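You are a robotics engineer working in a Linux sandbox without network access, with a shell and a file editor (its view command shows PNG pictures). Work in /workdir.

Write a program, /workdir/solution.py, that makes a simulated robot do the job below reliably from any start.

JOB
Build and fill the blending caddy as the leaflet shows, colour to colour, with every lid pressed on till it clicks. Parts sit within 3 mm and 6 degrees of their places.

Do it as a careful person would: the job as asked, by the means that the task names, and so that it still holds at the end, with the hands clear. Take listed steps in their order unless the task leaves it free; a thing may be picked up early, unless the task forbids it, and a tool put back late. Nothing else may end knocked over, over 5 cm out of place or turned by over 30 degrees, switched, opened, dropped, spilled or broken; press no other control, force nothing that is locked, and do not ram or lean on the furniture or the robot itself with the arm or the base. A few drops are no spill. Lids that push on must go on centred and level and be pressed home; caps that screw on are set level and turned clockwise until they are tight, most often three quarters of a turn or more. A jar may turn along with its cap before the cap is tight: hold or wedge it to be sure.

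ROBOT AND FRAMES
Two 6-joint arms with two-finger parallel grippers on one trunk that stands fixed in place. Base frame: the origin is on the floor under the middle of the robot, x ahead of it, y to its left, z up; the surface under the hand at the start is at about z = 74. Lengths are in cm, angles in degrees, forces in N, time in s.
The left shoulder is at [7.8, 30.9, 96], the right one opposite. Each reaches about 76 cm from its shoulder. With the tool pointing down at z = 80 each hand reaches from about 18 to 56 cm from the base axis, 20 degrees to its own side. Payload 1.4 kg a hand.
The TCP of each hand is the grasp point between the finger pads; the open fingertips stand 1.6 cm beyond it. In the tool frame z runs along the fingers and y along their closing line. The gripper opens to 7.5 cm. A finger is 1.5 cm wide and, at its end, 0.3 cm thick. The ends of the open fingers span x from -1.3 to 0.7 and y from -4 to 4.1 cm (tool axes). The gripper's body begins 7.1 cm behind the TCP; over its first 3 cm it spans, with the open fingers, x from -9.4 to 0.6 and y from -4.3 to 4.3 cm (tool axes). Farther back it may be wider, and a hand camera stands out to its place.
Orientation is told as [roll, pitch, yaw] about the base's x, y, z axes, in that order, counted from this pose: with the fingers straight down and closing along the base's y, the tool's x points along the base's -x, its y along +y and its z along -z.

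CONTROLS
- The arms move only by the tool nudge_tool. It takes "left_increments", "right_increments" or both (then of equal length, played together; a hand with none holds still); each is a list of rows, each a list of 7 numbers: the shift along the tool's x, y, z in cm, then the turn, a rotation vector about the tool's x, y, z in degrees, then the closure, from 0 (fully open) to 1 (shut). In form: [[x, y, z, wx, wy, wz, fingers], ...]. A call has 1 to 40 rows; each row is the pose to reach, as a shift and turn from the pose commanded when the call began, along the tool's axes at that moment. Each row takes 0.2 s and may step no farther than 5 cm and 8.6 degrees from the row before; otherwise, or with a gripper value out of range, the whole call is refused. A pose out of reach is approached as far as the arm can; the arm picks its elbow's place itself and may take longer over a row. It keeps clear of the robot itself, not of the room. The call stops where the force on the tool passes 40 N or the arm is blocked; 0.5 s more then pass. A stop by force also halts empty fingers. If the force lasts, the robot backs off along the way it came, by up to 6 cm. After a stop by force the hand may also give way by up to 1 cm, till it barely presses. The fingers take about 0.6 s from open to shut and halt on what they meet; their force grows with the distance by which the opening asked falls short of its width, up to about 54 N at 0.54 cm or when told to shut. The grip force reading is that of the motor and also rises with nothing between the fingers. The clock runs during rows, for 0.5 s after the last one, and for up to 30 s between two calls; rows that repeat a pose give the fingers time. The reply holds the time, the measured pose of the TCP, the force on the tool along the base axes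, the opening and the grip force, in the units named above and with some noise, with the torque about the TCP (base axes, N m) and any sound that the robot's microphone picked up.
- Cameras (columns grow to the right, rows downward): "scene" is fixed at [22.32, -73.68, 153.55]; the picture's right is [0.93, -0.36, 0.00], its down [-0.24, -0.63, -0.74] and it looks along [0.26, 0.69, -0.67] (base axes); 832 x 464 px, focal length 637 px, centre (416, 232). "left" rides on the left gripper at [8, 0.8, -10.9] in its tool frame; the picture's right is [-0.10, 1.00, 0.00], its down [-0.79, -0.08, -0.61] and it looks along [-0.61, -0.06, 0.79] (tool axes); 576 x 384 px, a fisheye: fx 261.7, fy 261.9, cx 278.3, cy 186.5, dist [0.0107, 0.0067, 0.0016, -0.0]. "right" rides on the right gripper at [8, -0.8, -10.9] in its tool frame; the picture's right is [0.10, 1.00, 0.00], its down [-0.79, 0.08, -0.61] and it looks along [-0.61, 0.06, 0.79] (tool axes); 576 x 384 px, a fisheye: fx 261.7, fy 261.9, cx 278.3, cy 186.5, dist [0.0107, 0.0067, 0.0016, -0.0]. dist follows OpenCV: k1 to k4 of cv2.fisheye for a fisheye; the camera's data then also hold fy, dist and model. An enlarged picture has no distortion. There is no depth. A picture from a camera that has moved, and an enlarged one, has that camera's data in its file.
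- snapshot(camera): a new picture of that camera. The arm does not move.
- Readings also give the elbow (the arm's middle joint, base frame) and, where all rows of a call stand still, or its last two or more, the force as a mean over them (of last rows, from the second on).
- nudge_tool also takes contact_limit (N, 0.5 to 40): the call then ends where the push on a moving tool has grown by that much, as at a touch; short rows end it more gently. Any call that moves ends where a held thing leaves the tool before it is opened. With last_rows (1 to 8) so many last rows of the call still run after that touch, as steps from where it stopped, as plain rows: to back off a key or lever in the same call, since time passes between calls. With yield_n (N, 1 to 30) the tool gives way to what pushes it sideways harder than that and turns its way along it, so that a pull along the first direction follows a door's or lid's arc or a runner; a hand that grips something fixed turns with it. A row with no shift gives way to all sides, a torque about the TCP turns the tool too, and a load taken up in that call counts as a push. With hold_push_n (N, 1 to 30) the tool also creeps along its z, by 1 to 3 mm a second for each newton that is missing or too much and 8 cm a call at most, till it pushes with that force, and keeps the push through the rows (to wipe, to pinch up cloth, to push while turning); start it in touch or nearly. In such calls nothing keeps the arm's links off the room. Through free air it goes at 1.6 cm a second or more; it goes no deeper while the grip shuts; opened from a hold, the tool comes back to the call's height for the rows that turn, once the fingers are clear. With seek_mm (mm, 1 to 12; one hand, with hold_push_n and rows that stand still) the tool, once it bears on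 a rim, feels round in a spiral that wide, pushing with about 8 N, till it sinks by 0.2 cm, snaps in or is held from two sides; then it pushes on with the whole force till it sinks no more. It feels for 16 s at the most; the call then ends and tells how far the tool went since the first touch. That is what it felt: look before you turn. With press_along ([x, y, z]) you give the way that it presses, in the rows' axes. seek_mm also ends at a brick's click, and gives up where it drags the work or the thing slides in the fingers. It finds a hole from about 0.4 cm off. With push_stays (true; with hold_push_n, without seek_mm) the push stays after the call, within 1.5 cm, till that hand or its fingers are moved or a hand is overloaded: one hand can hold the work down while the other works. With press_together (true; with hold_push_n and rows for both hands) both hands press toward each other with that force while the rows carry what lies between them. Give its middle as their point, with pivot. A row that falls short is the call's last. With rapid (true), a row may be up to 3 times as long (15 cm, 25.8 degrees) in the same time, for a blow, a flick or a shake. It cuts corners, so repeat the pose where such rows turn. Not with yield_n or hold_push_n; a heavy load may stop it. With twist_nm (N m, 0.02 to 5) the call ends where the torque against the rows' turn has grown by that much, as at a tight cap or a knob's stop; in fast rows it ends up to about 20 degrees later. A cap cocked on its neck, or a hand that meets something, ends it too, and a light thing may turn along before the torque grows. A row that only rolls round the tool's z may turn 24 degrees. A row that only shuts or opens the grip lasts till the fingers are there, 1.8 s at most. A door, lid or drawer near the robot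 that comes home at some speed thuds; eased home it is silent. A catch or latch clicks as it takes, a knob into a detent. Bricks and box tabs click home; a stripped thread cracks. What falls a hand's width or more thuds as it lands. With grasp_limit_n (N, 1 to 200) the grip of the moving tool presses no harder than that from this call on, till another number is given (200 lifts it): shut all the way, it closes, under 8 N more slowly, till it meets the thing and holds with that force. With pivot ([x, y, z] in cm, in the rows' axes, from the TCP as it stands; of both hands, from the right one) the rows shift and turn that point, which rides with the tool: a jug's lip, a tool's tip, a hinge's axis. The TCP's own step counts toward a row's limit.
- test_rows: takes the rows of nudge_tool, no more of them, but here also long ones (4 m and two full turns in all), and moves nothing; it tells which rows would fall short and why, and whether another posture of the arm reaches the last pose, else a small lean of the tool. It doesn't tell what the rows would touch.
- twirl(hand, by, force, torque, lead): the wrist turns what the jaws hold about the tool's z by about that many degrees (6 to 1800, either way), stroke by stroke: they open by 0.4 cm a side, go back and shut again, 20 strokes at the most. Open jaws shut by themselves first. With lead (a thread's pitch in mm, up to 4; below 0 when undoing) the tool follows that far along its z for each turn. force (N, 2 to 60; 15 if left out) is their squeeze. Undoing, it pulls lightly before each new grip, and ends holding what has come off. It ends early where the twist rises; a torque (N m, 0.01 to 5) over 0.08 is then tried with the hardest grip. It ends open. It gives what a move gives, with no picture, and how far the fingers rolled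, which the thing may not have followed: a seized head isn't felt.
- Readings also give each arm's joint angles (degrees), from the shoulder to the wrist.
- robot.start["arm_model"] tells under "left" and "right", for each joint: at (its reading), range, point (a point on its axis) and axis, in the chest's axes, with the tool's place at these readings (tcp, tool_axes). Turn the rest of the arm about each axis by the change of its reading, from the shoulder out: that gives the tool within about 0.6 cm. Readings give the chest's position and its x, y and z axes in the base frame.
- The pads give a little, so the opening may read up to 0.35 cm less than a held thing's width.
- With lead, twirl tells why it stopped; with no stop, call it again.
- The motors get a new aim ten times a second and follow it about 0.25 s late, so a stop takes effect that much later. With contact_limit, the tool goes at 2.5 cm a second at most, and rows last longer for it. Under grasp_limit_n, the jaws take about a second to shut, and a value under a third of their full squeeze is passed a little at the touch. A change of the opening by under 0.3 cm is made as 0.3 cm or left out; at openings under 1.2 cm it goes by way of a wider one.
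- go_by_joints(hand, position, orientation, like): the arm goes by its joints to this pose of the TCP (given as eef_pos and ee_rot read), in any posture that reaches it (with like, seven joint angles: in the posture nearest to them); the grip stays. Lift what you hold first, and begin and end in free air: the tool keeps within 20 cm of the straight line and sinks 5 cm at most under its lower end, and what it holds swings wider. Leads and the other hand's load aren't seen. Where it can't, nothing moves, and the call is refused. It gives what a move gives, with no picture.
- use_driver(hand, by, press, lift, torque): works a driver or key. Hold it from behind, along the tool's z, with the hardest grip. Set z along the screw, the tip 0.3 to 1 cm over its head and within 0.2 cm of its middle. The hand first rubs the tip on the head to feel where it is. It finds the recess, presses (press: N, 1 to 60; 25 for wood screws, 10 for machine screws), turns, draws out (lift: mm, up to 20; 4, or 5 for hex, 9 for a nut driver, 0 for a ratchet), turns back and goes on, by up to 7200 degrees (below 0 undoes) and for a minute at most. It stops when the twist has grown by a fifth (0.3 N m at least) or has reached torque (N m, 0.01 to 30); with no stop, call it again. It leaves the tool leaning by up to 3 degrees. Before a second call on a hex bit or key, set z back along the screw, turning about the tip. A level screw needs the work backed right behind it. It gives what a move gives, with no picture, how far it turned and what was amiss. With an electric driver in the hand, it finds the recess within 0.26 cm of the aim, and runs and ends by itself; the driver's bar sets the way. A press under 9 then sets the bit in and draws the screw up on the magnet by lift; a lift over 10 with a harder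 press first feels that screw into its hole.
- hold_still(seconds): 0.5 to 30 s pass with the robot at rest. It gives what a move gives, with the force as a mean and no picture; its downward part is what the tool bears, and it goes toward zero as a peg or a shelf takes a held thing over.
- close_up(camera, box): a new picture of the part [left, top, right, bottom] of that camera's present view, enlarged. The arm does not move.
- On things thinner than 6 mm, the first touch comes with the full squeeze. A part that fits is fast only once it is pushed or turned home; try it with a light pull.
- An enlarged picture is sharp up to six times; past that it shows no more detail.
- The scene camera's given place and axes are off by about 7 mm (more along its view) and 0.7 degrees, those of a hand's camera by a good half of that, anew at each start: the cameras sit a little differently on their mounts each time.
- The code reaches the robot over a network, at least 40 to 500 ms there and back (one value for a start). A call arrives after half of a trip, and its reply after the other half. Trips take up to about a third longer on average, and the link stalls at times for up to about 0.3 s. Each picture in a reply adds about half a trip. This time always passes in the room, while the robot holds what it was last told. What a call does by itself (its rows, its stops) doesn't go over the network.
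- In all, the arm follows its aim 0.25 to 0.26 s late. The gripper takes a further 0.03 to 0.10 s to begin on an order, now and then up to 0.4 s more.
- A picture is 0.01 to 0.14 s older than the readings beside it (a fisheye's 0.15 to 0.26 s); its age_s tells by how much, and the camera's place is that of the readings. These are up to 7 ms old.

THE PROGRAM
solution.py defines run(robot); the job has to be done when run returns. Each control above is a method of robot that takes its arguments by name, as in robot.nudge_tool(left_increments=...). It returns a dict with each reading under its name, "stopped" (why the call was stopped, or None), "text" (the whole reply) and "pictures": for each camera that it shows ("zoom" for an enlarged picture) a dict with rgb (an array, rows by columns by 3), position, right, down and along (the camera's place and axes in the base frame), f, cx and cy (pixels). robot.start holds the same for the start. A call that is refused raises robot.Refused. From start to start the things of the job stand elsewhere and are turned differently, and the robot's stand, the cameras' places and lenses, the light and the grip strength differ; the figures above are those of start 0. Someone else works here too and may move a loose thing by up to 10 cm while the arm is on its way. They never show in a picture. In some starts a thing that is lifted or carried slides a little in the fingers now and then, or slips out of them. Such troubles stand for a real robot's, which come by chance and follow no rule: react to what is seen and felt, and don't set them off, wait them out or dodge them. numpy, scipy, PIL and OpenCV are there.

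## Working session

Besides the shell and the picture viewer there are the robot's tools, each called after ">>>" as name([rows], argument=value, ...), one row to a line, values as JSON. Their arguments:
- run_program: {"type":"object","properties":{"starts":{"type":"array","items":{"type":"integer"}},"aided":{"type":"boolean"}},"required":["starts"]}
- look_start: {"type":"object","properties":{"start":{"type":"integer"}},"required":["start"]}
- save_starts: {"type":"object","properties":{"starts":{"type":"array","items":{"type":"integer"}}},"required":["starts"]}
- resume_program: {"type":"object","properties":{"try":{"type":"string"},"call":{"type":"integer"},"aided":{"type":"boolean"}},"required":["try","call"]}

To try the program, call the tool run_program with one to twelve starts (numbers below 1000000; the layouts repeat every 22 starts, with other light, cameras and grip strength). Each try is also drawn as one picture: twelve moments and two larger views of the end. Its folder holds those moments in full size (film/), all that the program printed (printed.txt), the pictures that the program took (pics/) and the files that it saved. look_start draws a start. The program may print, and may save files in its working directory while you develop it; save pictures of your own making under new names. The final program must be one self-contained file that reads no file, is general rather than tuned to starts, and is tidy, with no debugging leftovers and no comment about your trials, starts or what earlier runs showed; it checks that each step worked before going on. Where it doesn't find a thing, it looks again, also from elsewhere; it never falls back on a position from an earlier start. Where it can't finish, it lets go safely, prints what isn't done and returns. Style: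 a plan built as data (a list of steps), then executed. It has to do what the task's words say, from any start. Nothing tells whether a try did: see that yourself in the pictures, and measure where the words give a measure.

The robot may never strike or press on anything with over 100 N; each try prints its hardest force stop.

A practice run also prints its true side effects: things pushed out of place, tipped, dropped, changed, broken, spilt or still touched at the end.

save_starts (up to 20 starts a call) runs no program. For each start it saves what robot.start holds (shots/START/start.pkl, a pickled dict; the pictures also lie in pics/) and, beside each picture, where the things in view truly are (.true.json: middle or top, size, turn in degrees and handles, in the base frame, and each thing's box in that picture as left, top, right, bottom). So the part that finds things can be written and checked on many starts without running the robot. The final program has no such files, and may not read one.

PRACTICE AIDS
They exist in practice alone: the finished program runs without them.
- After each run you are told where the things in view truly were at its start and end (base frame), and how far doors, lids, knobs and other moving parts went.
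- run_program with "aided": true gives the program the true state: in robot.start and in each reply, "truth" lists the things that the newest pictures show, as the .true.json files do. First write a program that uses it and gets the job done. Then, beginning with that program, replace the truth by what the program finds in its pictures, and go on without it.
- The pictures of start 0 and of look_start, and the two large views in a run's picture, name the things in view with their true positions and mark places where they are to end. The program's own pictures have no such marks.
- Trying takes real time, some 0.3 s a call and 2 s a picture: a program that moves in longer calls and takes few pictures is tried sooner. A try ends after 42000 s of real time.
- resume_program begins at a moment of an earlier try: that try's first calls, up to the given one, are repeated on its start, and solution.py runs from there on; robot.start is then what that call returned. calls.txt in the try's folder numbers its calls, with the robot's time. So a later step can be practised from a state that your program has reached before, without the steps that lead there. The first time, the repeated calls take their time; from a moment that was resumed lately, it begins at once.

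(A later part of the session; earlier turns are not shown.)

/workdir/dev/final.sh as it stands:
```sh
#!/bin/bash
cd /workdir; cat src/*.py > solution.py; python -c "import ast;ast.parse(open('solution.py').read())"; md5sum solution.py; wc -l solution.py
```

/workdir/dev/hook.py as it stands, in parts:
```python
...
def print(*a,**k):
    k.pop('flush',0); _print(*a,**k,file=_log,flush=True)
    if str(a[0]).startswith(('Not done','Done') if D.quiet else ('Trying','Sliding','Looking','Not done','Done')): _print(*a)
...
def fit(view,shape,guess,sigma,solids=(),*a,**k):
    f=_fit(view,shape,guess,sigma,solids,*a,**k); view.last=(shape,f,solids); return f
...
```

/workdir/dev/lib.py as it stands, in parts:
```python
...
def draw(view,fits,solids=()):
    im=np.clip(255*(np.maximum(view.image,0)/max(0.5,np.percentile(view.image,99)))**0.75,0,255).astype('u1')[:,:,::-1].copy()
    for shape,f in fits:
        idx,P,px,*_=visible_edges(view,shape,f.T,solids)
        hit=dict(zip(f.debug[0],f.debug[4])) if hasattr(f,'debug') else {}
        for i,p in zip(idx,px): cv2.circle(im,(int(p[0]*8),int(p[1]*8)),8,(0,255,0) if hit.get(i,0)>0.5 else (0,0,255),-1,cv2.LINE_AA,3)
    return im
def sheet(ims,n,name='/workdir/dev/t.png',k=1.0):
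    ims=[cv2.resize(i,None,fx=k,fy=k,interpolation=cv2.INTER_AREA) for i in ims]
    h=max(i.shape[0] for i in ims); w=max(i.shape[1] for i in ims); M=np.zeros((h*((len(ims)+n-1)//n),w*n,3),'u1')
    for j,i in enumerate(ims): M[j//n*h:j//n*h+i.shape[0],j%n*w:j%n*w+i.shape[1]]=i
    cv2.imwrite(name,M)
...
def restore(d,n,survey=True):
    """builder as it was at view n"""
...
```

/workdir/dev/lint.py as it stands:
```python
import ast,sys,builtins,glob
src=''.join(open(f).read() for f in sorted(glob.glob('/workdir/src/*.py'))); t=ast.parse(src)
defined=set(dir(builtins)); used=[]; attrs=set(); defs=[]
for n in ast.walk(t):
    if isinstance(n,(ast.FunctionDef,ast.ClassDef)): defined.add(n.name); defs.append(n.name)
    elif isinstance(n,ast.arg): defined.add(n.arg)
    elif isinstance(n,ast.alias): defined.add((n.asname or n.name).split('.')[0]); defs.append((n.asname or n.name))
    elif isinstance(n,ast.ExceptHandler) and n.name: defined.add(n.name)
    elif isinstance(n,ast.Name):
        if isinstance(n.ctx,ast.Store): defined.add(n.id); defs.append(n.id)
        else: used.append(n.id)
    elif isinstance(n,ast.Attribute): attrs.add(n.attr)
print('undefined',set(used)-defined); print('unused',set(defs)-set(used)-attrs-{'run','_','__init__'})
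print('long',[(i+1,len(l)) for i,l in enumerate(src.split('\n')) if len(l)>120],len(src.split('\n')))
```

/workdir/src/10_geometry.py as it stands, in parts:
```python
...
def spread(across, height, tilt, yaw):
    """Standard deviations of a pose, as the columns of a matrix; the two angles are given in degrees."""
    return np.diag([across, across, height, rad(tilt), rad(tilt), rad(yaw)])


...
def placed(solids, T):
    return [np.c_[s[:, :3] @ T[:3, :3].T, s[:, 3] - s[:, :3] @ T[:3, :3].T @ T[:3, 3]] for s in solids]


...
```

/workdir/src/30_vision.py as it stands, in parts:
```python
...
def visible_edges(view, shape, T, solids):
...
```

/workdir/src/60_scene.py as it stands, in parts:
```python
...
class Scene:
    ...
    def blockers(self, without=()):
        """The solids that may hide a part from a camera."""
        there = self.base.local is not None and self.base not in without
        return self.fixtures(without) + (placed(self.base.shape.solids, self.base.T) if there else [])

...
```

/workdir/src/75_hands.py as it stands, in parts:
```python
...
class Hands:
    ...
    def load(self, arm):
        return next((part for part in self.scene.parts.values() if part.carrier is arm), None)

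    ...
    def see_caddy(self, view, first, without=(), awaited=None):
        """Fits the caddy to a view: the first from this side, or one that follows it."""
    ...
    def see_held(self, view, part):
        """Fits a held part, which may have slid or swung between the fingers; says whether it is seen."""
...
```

```bash
cd /workdir; grep -n "class Fit" -A32 src/30_vision*; grep -n "^def fit" -A70 src/30_vision*; cat src/80_builder* | sed -n 1,160p
```

```text
90:class Fit:
91-    """A fitted pose, the share of its visible edges that were found, and their number."""
92-    T: np.ndarray
93-    share: float = 0.0
94-    count: float = 0.0
95-    information: np.ndarray = field(default_factory=lambda: np.zeros((6, 6)))
96-
97-    def good(self, share=0.6, count=25):
98-        return self.share >= share and self.count >= count
99-
100-
101-def merit(found):
102-    """A fit's share, made smaller where it rests on few edges."""
103-    return found.share * found.count / (found.count + 25 * found.share + 1e-9)
104-
105-
106-def evidence(found):
107-    """By how much the edges that a fit has found outweigh those that it has missed."""
108-    return found.count * max(0, 2 - 1 / (found.share + 1e-9))
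109-
110-
111-def edge_table(view, pixels, normals, stuffs, creases, reach, glare):
112-    """Along each normal: where the edges are and how much each looks like the one expected.
113-
114-    An edge between the wrong colours keeps the share of its strength that is put down to glare.
115-    """
116-    steps = np.arange(-reach - 3, reach + 4)
117-    line = pixels[:, None] + steps[None, :, None] * normals[:, None]
118-    across = normals[:, None, ::-1] * (2, -2)
119-    profile = (view.sample(line - across) + view.sample(line) + view.sample(line + across)) / 3
120-    slope = norm(profile[:, 4:-2] - profile[:, 2:-4], axis=2)
121-    before = norm(profile[:, 3:-3] - profile[:, 1:-5], axis=2)
122-    after = norm(profile[:, 5:-1] - profile[:, 3:-3], axis=2)
182:def fit(view, shape, guess, sigma, solids=(), search=True, glare=0.0):
183-    """The pose near the guess at which the shape's edges lie on those of the picture."""
184-    T, result = guess, Fit(guess)
185-    for stage in range(0 if search else 2, 5):
186-        index, points, pixels, normals, stuffs, weights, creases = visible_edges(view, shape, T, solids)
187-        if len(index) < 10:
188-            return Fit(guess)
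189-        plain = edge_jacobian(view, points, normals, T[:3, 3])
190-        J, centre = plain @ sigma, np.linalg.solve(sigma, between(T, guess))
191-        wander = np.median(norm(J, axis=1))
192-        reach = int(np.clip(wander * (3, 1.2, 0, 0, 0)[stage], (8, 8, 7, 4, 4)[stage], 90))
193-        place, strength = edge_table(view, pixels, normals, stuffs, creases, reach, glare)
194-        step, rows = np.zeros(6), np.arange(len(J))
195-        scale = (np.clip(wander / 5, 1.5, 5), np.clip(wander / 10, 1.2, 3), 1.5, 0.8, 0.6)[stage]
196-        if stage < 2:
197-            few = slice(None, None, 1 + len(J) // 220)
198-            step = best_step(J[few], weights[few], strength[few], centre, (1, 0.4)[stage], scale)
199-        for _ in range(5):
200-            miss = place - (J @ step)[:, None]
201-            pick = (strength * np.exp(-miss ** 2 / (8 * scale ** 2))).argmax(1)
202-            miss, found = miss[rows, pick], strength[rows, pick]
203-            trust = weights * found / (1 + (miss / scale) ** 2) ** 2 / (2 * scale) ** 2
204-            step = step + np.linalg.solve((J.T * trust) @ J + np.eye(6), J.T @ (trust * miss) + centre - step)
205-        T = moved(T, sigma @ step)
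206-        near = np.clip(0.045 * view.f / norm(points - view.eye, axis=1), 1.3, 3.5)
207-        hits = weights * np.minimum(2.5 * found, 1) * (np.abs(miss) < near)
208-        result = Fit(T, hits.sum() / weights.sum(), hits.sum(), (plain.T * trust) @ plain)
209-    return result
210-
211-
212-def marks_of(shape, rest):
213-    """For each tint of a resting shape: points that should show it, and points beside it that should not."""
214-    random, marks = np.random.default_rng(0), []
215-    for stuff, vertices in shape.tints:
216-        vertices = apply(rest, vertices)
217-        points = random.uniform(vertices.min(0) - (1, 1, 0), vertices.max(0) + (1, 1, 0), (1500, 3))
218-        rim = cv2.convexHull(vertices[:, :2].astype(np.float32))
219-        away = np.array([-cv2.pointPolygonTest(rim, (x, y), True) for x, y, _ in points])
220-        count = 40 // len(shape.tints)
221-        inner = points[(away < -0.1) & (outside(points, hull(vertices)) < 0)]
222-        marks.append((stuff, inner[:count], points[(away > 0.3) & (away < 0.9)][:count]))
223-    return marks
224-
225-
226-def candidates(view, shape, rest, spots, count, solids=()):
227-    """The likeliest poses of a shape that lies as in rest, turned any way, on one of the spots."""
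228-    marks = marks_of(shape, rest)
229-    anchor = marks[0][1].mean(0)
230-    cells = np.c_[spots[:, :2], np.full(len(spots), anchor[2])]
231-    cells = cells[view.lookup(cv2.dilate(view.mask(marks[0][0]), np.ones((5, 5))), cells) > 0.6]
232-    cells = cells[view.shows(cells, solids)]
233-    yaws = rad(np.arange(0, 360, 5) if np.ptp(shape.points[:, 0]) > 10 else np.arange(0, 180, 15))
234-    scores = np.zeros((len(cells), len(yaws)))
235-    for (k, yaw), (stuff, inner, outer) in itertools.product(enumerate(yaws), marks):
236-        for points, sign in ((inner, 1), (outer, -1)):
237-            shown = view.lookup(view.mask(stuff), cells[:, None] + (points - anchor) @ rot(Z * yaw).T)
238-            scores[:, k] += sign * shown.mean(1) / len(marks)
239-    found = []
240-    while len(found) < count and scores.size and scores.max() > 0.2:
241-        cell, k = np.unravel_index(scores.argmax(), scores.shape)
242-        found.append(pose(rot(Z * yaws[k]), cells[cell]) @ shift(-anchor) @ rest)
243-        scores[norm(cells - cells[cell], axis=1) < 2.2] = 0
244-    return found
245-
246-
# ---------------------------------------------------------------- doing the job

class Builder(Hands):
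    """The steps of the job. Each can be begun again after a setback."""

    def draw_base(self):
        """Slides the base to where the arms reach all of it with ease, as far as that can be done."""
        for _ in range(4):
            self.search_base()
            way = way_for_base(self.scene, [arm.root for arm in self.arms], self.heading)
            if not way:
                return
            try:
                self.drag(way)
            except Trouble as trouble:
                print(f"Sliding the base: {trouble}.")
                self.base.last = self.base.middle
                self.back_off()

    def drag(self, way):
        """Pinches the base in two of its pockets, takes some of its weight and slides it along."""
        planner, options = self.planner(), []
        for arm, x, yaw, pitch in itertools.product(self.arms, (-PITCH, 0, PITCH), (1, -1), range(-30, 31, 10)):
            G = pinch(np.array((x, POCKET_ROW, -0.5)), yaw * math.pi / 2, rad(pitch), 0.5)
            strains = [planner.strain(arm, raised(T @ G, 1), 7.0, 2) for T in [self.base.T] + way[1::2]]
            count = int(np.isfinite(np.cumsum(strains)).sum())
            if count > 1 and slack(arm.joints(self.base.T @ G)) > rad(5):
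                options.append((np.mean(strains[:count]) + abs(x) - 5 * count, arm, G, 2 * count - 2))
        if not options:
            raise Trouble("no hand reaches the base")
        _, arm, G, count = min(options, key=lambda option: option[0])
        arm.open_to(7.0)
        self.travel(arm, arm.joints(raised(self.base.T @ G, 3)))
        self.see_whole_caddy(arm)
        self.close_in(arm, raised(self.base.T @ G, 0.1), 0.9 * Z)
        self.lower(arm, self.base.T @ G, 0, 2.5)
        hold = inv(levelled(self.base.T, BASE_TOP)) @ arm.T
        try:
            arm.grip(2 * PITCH - 3.43, 54)
            start = arm.T
            for T in [levelled(self.base.T, BASE_TOP)] * 2 + way[:count] + way[count - 1:count]:
                height = min(arm.T[2, 3] + 0.03 * (arm.force[2] + 4.5), start[2, 3] + 0.3)
                arm.glide(raised(T @ hold, height - start[2, 3]), 0.5, 1)
            arm.glide(arm.T, lead=0)
        finally:
            self.base.put(levelled(arm.T @ inv(hold), BASE_TOP))
            arm.open_to(6.2)
        arm.glide(raised(arm.T, 3.5), lead=0)
        self.see_whole_caddy(arm)

    @staticmethod
    def close_in(arm, T, away):
        """Brings open fingers round a thing from this far away."""
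        arm.approach(shift(away) @ T, Z, 0.12)
        arm.glide(T, 0.5, contact_limit=12)
        arm.settle(T, Z, 0.07, 2)

    def add(self, name):
        """Adds a part to the caddy. Where it will not go in, it is laid down and what has been built is looked over."""
        self.search_base()
        for part in filter(None, map(self.load, self.arms)):
            if self.setbacks % (6 if part.kind is BLENDER else 2) == 0:
                self.lay_down(part)
                self.look_over()
        self.scene.parts[name].due = True
        self.complete()

    def complete(self):
        for part in self.scene.parts.values():
            if part.due and not part.fast:
                self.fit_in(part)

    def fit_in(self, part):
        """Brings a part to its seat from wherever it is, and makes sure of it there."""
        self.free_hands(keep=part)
        for _ in range(5):
            if part.local is None:
                self.search(part)
            direct = part.carrier is not None or self.pick(part).direct
            if part.carrier is self.base:
                self.review(part)
            elif direct and self.setting(part).cost < math.inf:
                self.insert(part)
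            else:
                self.lay_down(part)
            if part.carrier is self.base and part.kind is LID and not part.fast:
                self.press(part)
            if part.fast:
                return
        raise Trouble(f"the {part.name} is not in its place")

    def pick(self, part):
        """Takes up a loose part; gives the grip."""
        for change in (1.5, 1.5, 2, 2.5):
            grip, before = self.planner([part]).best_grip(self.arms, part), part.T
            if grip is None or len(part.fumbles) > 2:
                self.draw_out(part)
                raise Trouble(f"the {part.name} lay where it could not be gripped")
            arm, T = grip.arm, part.T @ grip.G
            arm.open_to(grip.opening)
            depth = depth_of(T, part) if grip.out is Z else 3.5
            self.travel(arm, arm.joints(shift(grip.out * (depth + 1.5)) @ T))
            view = arm.look(part.surroundings(4))
            if not self.see_loose(view, part):
                part.lose()
                raise Trouble(f"the {part.name} is not where it was")
            self.see_neighbours(view, part)
            T = part.T @ grip.G
            clear = room(self.scene.things([part]), hand_shape(round(grip.opening, 1)), T)
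            if apart(before, part.T) < change and clear > 0.1 and slack(arm.joints(T)) > rad(2):
                break
        else:
            raise Trouble(f"the {part.name} seems to lie differently at each look")
        try:
            self.close_in(arm, T, grip.out * (depth + 0.5))
            arm.grip(grip.width, part.kind.squeeze)
        except Trouble:
            part.fumbles.append(T)
            arm.open_to(grip.opening)
            arm.glide(shift(grip.out * depth) @ arm.T, lead=0)
            raise
        part.local, part.carrier, part.fumbles = inv(grip.G), arm, []
        arm.glide(shift(grip.out * (part.kind.entry + 1.2 if grip.out is Z else 6)) @ arm.T, 0.6)
        if not self.see_held(arm.look(part.surroundings(0.5)), part):
            raise Trouble(f"the {part.name} is not seen in the hand")
        return grip

    def draw_out(self, part):
        """Has a part looked for anew; where looking does not help, first slides it away under the fingertips."""
        fumbled, part.fumbles = part.fumbles, []
        try:
            if fumbled or self.setbacks % 2:
                arm, T, pull = self.planner([part], 0.5).pull(self.arms, part)
                G = inv(part.T) @ T
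                arm.open_to(0)
                self.travel(arm, arm.joints(shift(pull + 2.5 * Z) @ T))
                if self.see_loose(arm.look(part.surroundings(4)), part) and apart(T, part.T @ G) < 2.5:
                    arm.approach(raised(part.T @ G, 0.7), 1.6 * Z, 0.15)
                    self.lower(arm, part.T @ G, 0, 2.5)
                    arm.glide(shift(pull) @ arm.T, 0.4)
                    arm.glide(raised(arm.T, 2), lead=0)
        finally:
            part.lose()

    def setting(self, part):
        return Planner(self.scene, care=0.4).setting(part.carrier, part, inv(part.local), part.carrier.gap)

    def line_up(self, part, seat):
        """Measures the held part and its place in one picture; gives the view."""
        around = apply(self.base.T @ seat, corners((8, 8, 0), Z * part.kind.entry))
        view = part.carrier.look(np.vstack([apply(part.T, part.shape.points), around]))
        if not self.see_held(view, part):
            raise Trouble(f"the {part.name} is not seen in the hand")
        self.see_caddy(view, False, awaited=part)
        if self.setting(part).cost == math.inf:
            raise Trouble(f"the {part.name} cannot be set in as it is held")
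        return view

    def check_cube(self, view, cube):
        """Has a cube seen to again if it does not show in its pocket, unless that has only just been done."""
```

```bash
cd /workdir; cat dev/lib.py; cat dev/mk.sh; grep -n "does not show" -B12 -A12 runs/047_start93/printed.txt | cut -c1-220
```

```text
import glob,pickle,sys,json,time
for _f in sorted(glob.glob('/workdir/src/[0-9]*.py')): exec(compile(open(_f).read().replace('(plain.T * trust) @ plain)\n','(plain.T * trust) @ plain); result.debug = (index, pixels + normals * place[rows, pick][:, None], normals, trust, hits / weights)\n'),_f,'exec'))
np.set_printoptions(precision=3,suppress=True,linewidth=180)
def draw(view,fits,solids=()):
    im=np.clip(255*(np.maximum(view.image,0)/max(0.5,np.percentile(view.image,99)))**0.75,0,255).astype('u1')[:,:,::-1].copy()
    for shape,f in fits:
        idx,P,px,*_=visible_edges(view,shape,f.T,solids)
        hit=dict(zip(f.debug[0],f.debug[4])) if hasattr(f,'debug') else {}
        for i,p in zip(idx,px): cv2.circle(im,(int(p[0]*8),int(p[1]*8)),8,(0,255,0) if hit.get(i,0)>0.5 else (0,0,255),-1,cv2.LINE_AA,3)
    return im
def sheet(ims,n,name='/workdir/dev/t.png',k=1.0):
    ims=[cv2.resize(i,None,fx=k,fy=k,interpolation=cv2.INTER_AREA) for i in ims]
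    h=max(i.shape[0] for i in ims); w=max(i.shape[1] for i in ims); M=np.zeros((h*((len(ims)+n-1)//n),w*n,3),'u1')
    for j,i in enumerate(ims): M[j//n*h:j//n*h+i.shape[0],j%n*w:j%n*w+i.shape[1]]=i
    cv2.imwrite(name,M)
def label(im,t): cv2.putText(im,t,(5,22),0,.7,(0,255,255),2); return im
def load_view(d,n):
    d=sorted(glob.glob(f'/workdir/runs/{d}*'))[-1]
    r=pickle.load(open(f'{d}/v{n:03d}.pkl','rb')); p=dict(r['pic']); p['rgb']=cv2.imdecode(p['rgb'],1)
    v=View(p,r['white']); v.T=r['T']; v.eye=v.T[:3,3]; v.covers=placed(hand_shape(round(r['gap'],1)).solids,r['tool']); v.rec=r; v.raw=p['rgb']
    return v
class Fake:
    class Refused(Exception): pass
    def __init__(s,st): s.start=st
def rundir(d): return sorted(glob.glob(f'/workdir/runs/{d}*'),key=len)[0]
def load_view(d,n):
    r=pickle.load(open(f'{rundir(d)}/v{n:03d}.pkl','rb')); p=dict(r['pic']); p['rgb']=cv2.imdecode(p['rgb'],1)
    v=View(p,r['white']); v.T=r['T']; v.eye=v.T[:3,3]; v.covers=placed(hand_shape(round(r['gap'],1)).solids,r['tool']); v.rec=r; v.raw=p['rgb']
    v.q,v.gap,v.n=r['q'],r['gap'],n; off,mount,root=r['state']['arms'][r['side']]; v.held_at=inv(r['tool']@mount)@r['T']
    return v
def restore(d,n,survey=True):
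    """builder as it was at view n"""
    B=Builder(Fake(pickle.load(open('/workdir/shots/0/start.pkl','rb')))); v=load_view(d,n); st=v.rec['state']; A={a.side:a for a in B.arms}
    for s,(o,m,r) in st['arms'].items(): A[s].offsets,A[s].mount,A[s].root=o,m,r; A[s].q=A[s].posture(REST); A[s].aim=A[s].q.copy()
    V=[]; k=1
    while len(V)<10:
        w=load_view(d,k); k+=1
        if w.f<400: V.append(A[w.rec['side']].place(w))
    if survey:
        B.base.put(load_view(d,k+ (1 if load_view(d,k).rec['state']['base'] is None else 0)).rec['state']['base']); B.scene.chart(V)
    B.views=V; B.base.put(st['base']); a=A[v.rec['side']]; a.q=v.q; a.aim=v.q.copy(); a.gap=v.gap; a.width=v.gap; B.arm=a
    B.scene.rack=[(box((25,4.4,7),-3.5*Z),T) for _,T in st['rack']]
    for k,(L,c) in st['parts'].items(): p=B.scene.parts[k]; p.local=L; p.carrier=B.base if c=='base' else A.get(c)
    return B,v
#!/bin/bash
# mk.sh [extra python line(s)]
cd /workdir; cat src/*.py dev/hook.py | python -c "
import sys
s=sys.stdin.read(); k='(plain.T * trust) @ plain)\n'; assert s.count(k)==1
print(s.replace(k,k+'        result.debug = (index, pixels + normals * place[rows, pick][:, None], normals, trust, hits / weights)\n'))" > solution.py; echo "$1" >> solution.py; python -c "
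import ast;ast.parse(open('solution.py').read())"
1:Trying to press the yellow lid on: the yellow cube does not show in its pocket.
2-Done: the caddy is built and filled.
```

```bash
cd /workdir/dev; cat > t9.py <<'E'
from lib import *
B,v=restore('047_start93',75)
for k,p in B.scene.parts.items(): print(k, None if p.local is None else type(p.carrier).__name__)
cube=B.scene.parts['yellow cube']
lid=B.scene.parts['yellow lid']
print(B.see_held(v,lid))
B.see_caddy(v,False,awaited=lid)
held = [solid for load in map(B.load, B.arms) if load for solid in placed(load.shape.solids, load.T)]
sol=B.scene.blockers([cube]) + held
f=fit(v,cube.shape,cube.T,spread(0.08,0.08,1,1),sol)
print(f.share,f.count,len(visible_edges(v,cube.shape,cube.T,sol)[0]))
sheet([draw(v,[(cube.shape,f)],sol)],1)
E
python t9.py
```

```text
pink cube Part
orange cube Part
yellow cube Part
teal cube Part
purple cube Part
pink lid Part
orange lid Part
yellow lid Arm
teal lid NoneType
purple lid NoneType
first upright NoneType
second upright NoneType
rail NoneType
pink blender NoneType
orange blender NoneType
yellow blender NoneType
teal blender NoneType
purple blender NoneType
True
0.0 0.0 0
```

View /workdir/dev/t.png

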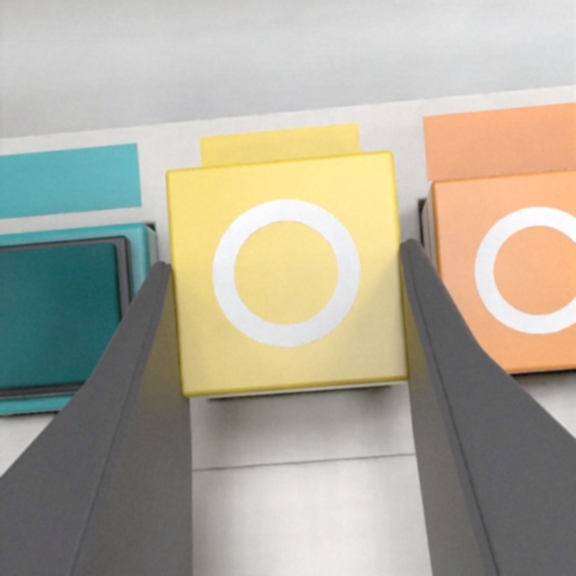

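```bash
cd /workdir; grep -n "shows_seated" src/*.py; grep -n "def look_over" -A50 src/80_builder*; cat dev/ed.py
```

```text
src/75_hands.py:230:    def shows_seated(self, view, part):
src/80_builder.py:161:        if cube is not self.inspected and not self.shows_seated(view, cube):
src/80_builder.py:292:                doubtful = [part for part in doubtful if not self.shows_seated(view, part)]
284:    def look_over(self):
285-        """Looks at the caddy from two sides; a part that does not show in its place is to be seen to again."""
286-        parts = self.scene.parts.values()
287-        covered = [part.support for part in parts if part.clicked]
288-        doubtful = [part for part in parts if part.fast and part.name not in covered]
289-        for x in (-PITCH, PITCH) if doubtful else ():
290-            for view in self.overlook(apply(self.base.T, X * x), 14, 1):
291-                self.see_caddy(view, True)
292-                doubtful = [part for part in doubtful if not self.shows_seated(view, part)]
293-        for part in doubtful:
294-            part.fast = False
295-
296-    def check_caddy(self):
297-        self.search_base()
298-        self.complete()
299-        self.look_over()
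300-        self.complete()
301-
302-    def stand_clear(self):
303-        """Lays down whatever is still held and takes the hands away."""
304-        self.free_hands()
305-        for arm in self.arms:
306-            self.park(arm)
307-
308-
def sub(f,a,b):
    f=f if '/' in f else __import__('glob').glob(f'/workdir/src/{f}*')[0]
    s=open(f).read(); assert s.count(a)==1,(f,s.count(a),a); open(f,'w').write(s.replace(a,b))
def cut(f,a,b,new):
    f=f if '/' in f else __import__('glob').glob(f'/workdir/src/{f}*')[0]
    s=open(f).read(); assert s.count(a)==1,(f,s.count(a),a); i=s.index(a); j=s.index(b,i+1) if b else len(s); open(f,'w').write(s[:i]+new+s[j:])
```

```bash
cd /workdir/dev; python lint.py; ./final.sh; cd ..; cp solution.py bak/solution_048.py; cp -r src bak/src_048; grep -n -i "truth\|debug\|pickle\|open(" solution.py | head; sed -n 1,60p solution.py; cat src/90_plan*
```

```text
undefined set()
unused set()
long [] 2136
3814959ae56c1c7d8dbf0a669781dc81  solution.py
2135 solution.py
"""Builds and fills the blending caddy.

Every part is located by fitting its outline to enlarged hand-camera pictures,
carried to its place, lined up with it by eye and then eased home.
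Lengths are in cm, angles in radians unless they pass through rad() or deg().
"""
import contextlib
import functools
import itertools
import math
from dataclasses import dataclass, field, replace

import cv2
import numpy as np
from scipy.optimize import least_squares
from scipy.spatial import ConvexHull
from scipy.spatial.transform import Rotation

rad, deg, norm = np.radians, np.degrees, np.linalg.norm
X, Y, Z = np.eye(3)
TABLE = 74.0
COLOURS = ("pink", "orange", "yellow", "teal", "purple")


class Trouble(Exception):
    """A step did not go as it should."""


# ---------------------------------------------------------------- geometry

def rot(vector):
    return cv2.Rodrigues(np.asarray(vector, float))[0]


def rotvec(R):
    return Rotation.from_matrix(R).as_rotvec()


def pose(R=None, p=(0, 0, 0)):
    T = np.eye(4)
    T[:3, 3] = p
    if R is not None:
        T[:3, :3] = R
    return T


def shift(p):
    return pose(None, p)


def flat(x, y, z, yaw):
    return pose(rot(Z * yaw), (x, y, z))


def inv(T):
    return pose(T[:3, :3].T, -T[:3, :3].T @ T[:3, 3])


def apply(T, points):
    return np.asarray(points, float) @ T[:3, :3].T + T[:3, 3]
# ---------------------------------------------------------------- the plan

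@dataclass(frozen=True)
class Step:
    words: str
    action: object
    arguments: tuple = ()
    tries: int = 12


PLAN = [
    Step("find the parts", Builder.survey, tries=3),
    Step("draw the base within reach", Builder.draw_base, tries=2),
    *[Step(f"set the {colour} ink cube in its pocket", Builder.add, (f"{colour} cube",)) for colour in COLOURS],
    *[Step(f"press the {colour} lid on", Builder.add, (f"{colour} lid",)) for colour in COLOURS],
    *[Step(f"stand the {nth} upright in its slot", Builder.add, (f"{nth} upright",)) for nth in ("first", "second")],
    Step("lay the rail on the uprights", Builder.add, ("rail",)),
    *[Step(f"hang the {colour} blender in the rail", Builder.add, (f"{colour} blender",)) for colour in COLOURS],
    Step("look the caddy over", Builder.check_caddy, tries=4),
]
LAST_STEP = Step("take the hands clear", Builder.stand_clear, tries=4)


def perform(builder, step):
    """Tries a step until it has worked; says whether it has."""
    for setbacks in range(step.tries):
        builder.setbacks = setbacks
        try:
            step.action(builder, *step.arguments)
            return True
        except (Trouble, builder.robot.Refused, ValueError) as trouble:
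            print(f"Trying to {step.words}: {trouble}.")
            builder.back_off()
    return False


def run(robot):
    builder, left = Builder(robot), list(PLAN)
    while left and perform(builder, left[0]):
        left.pop(0)
    if not perform(builder, LAST_STEP):
        left.append(LAST_STEP)
    print("Not done: " + "; ".join(step.words for step in left) if left else "Done: the caddy is built and filled.")
```

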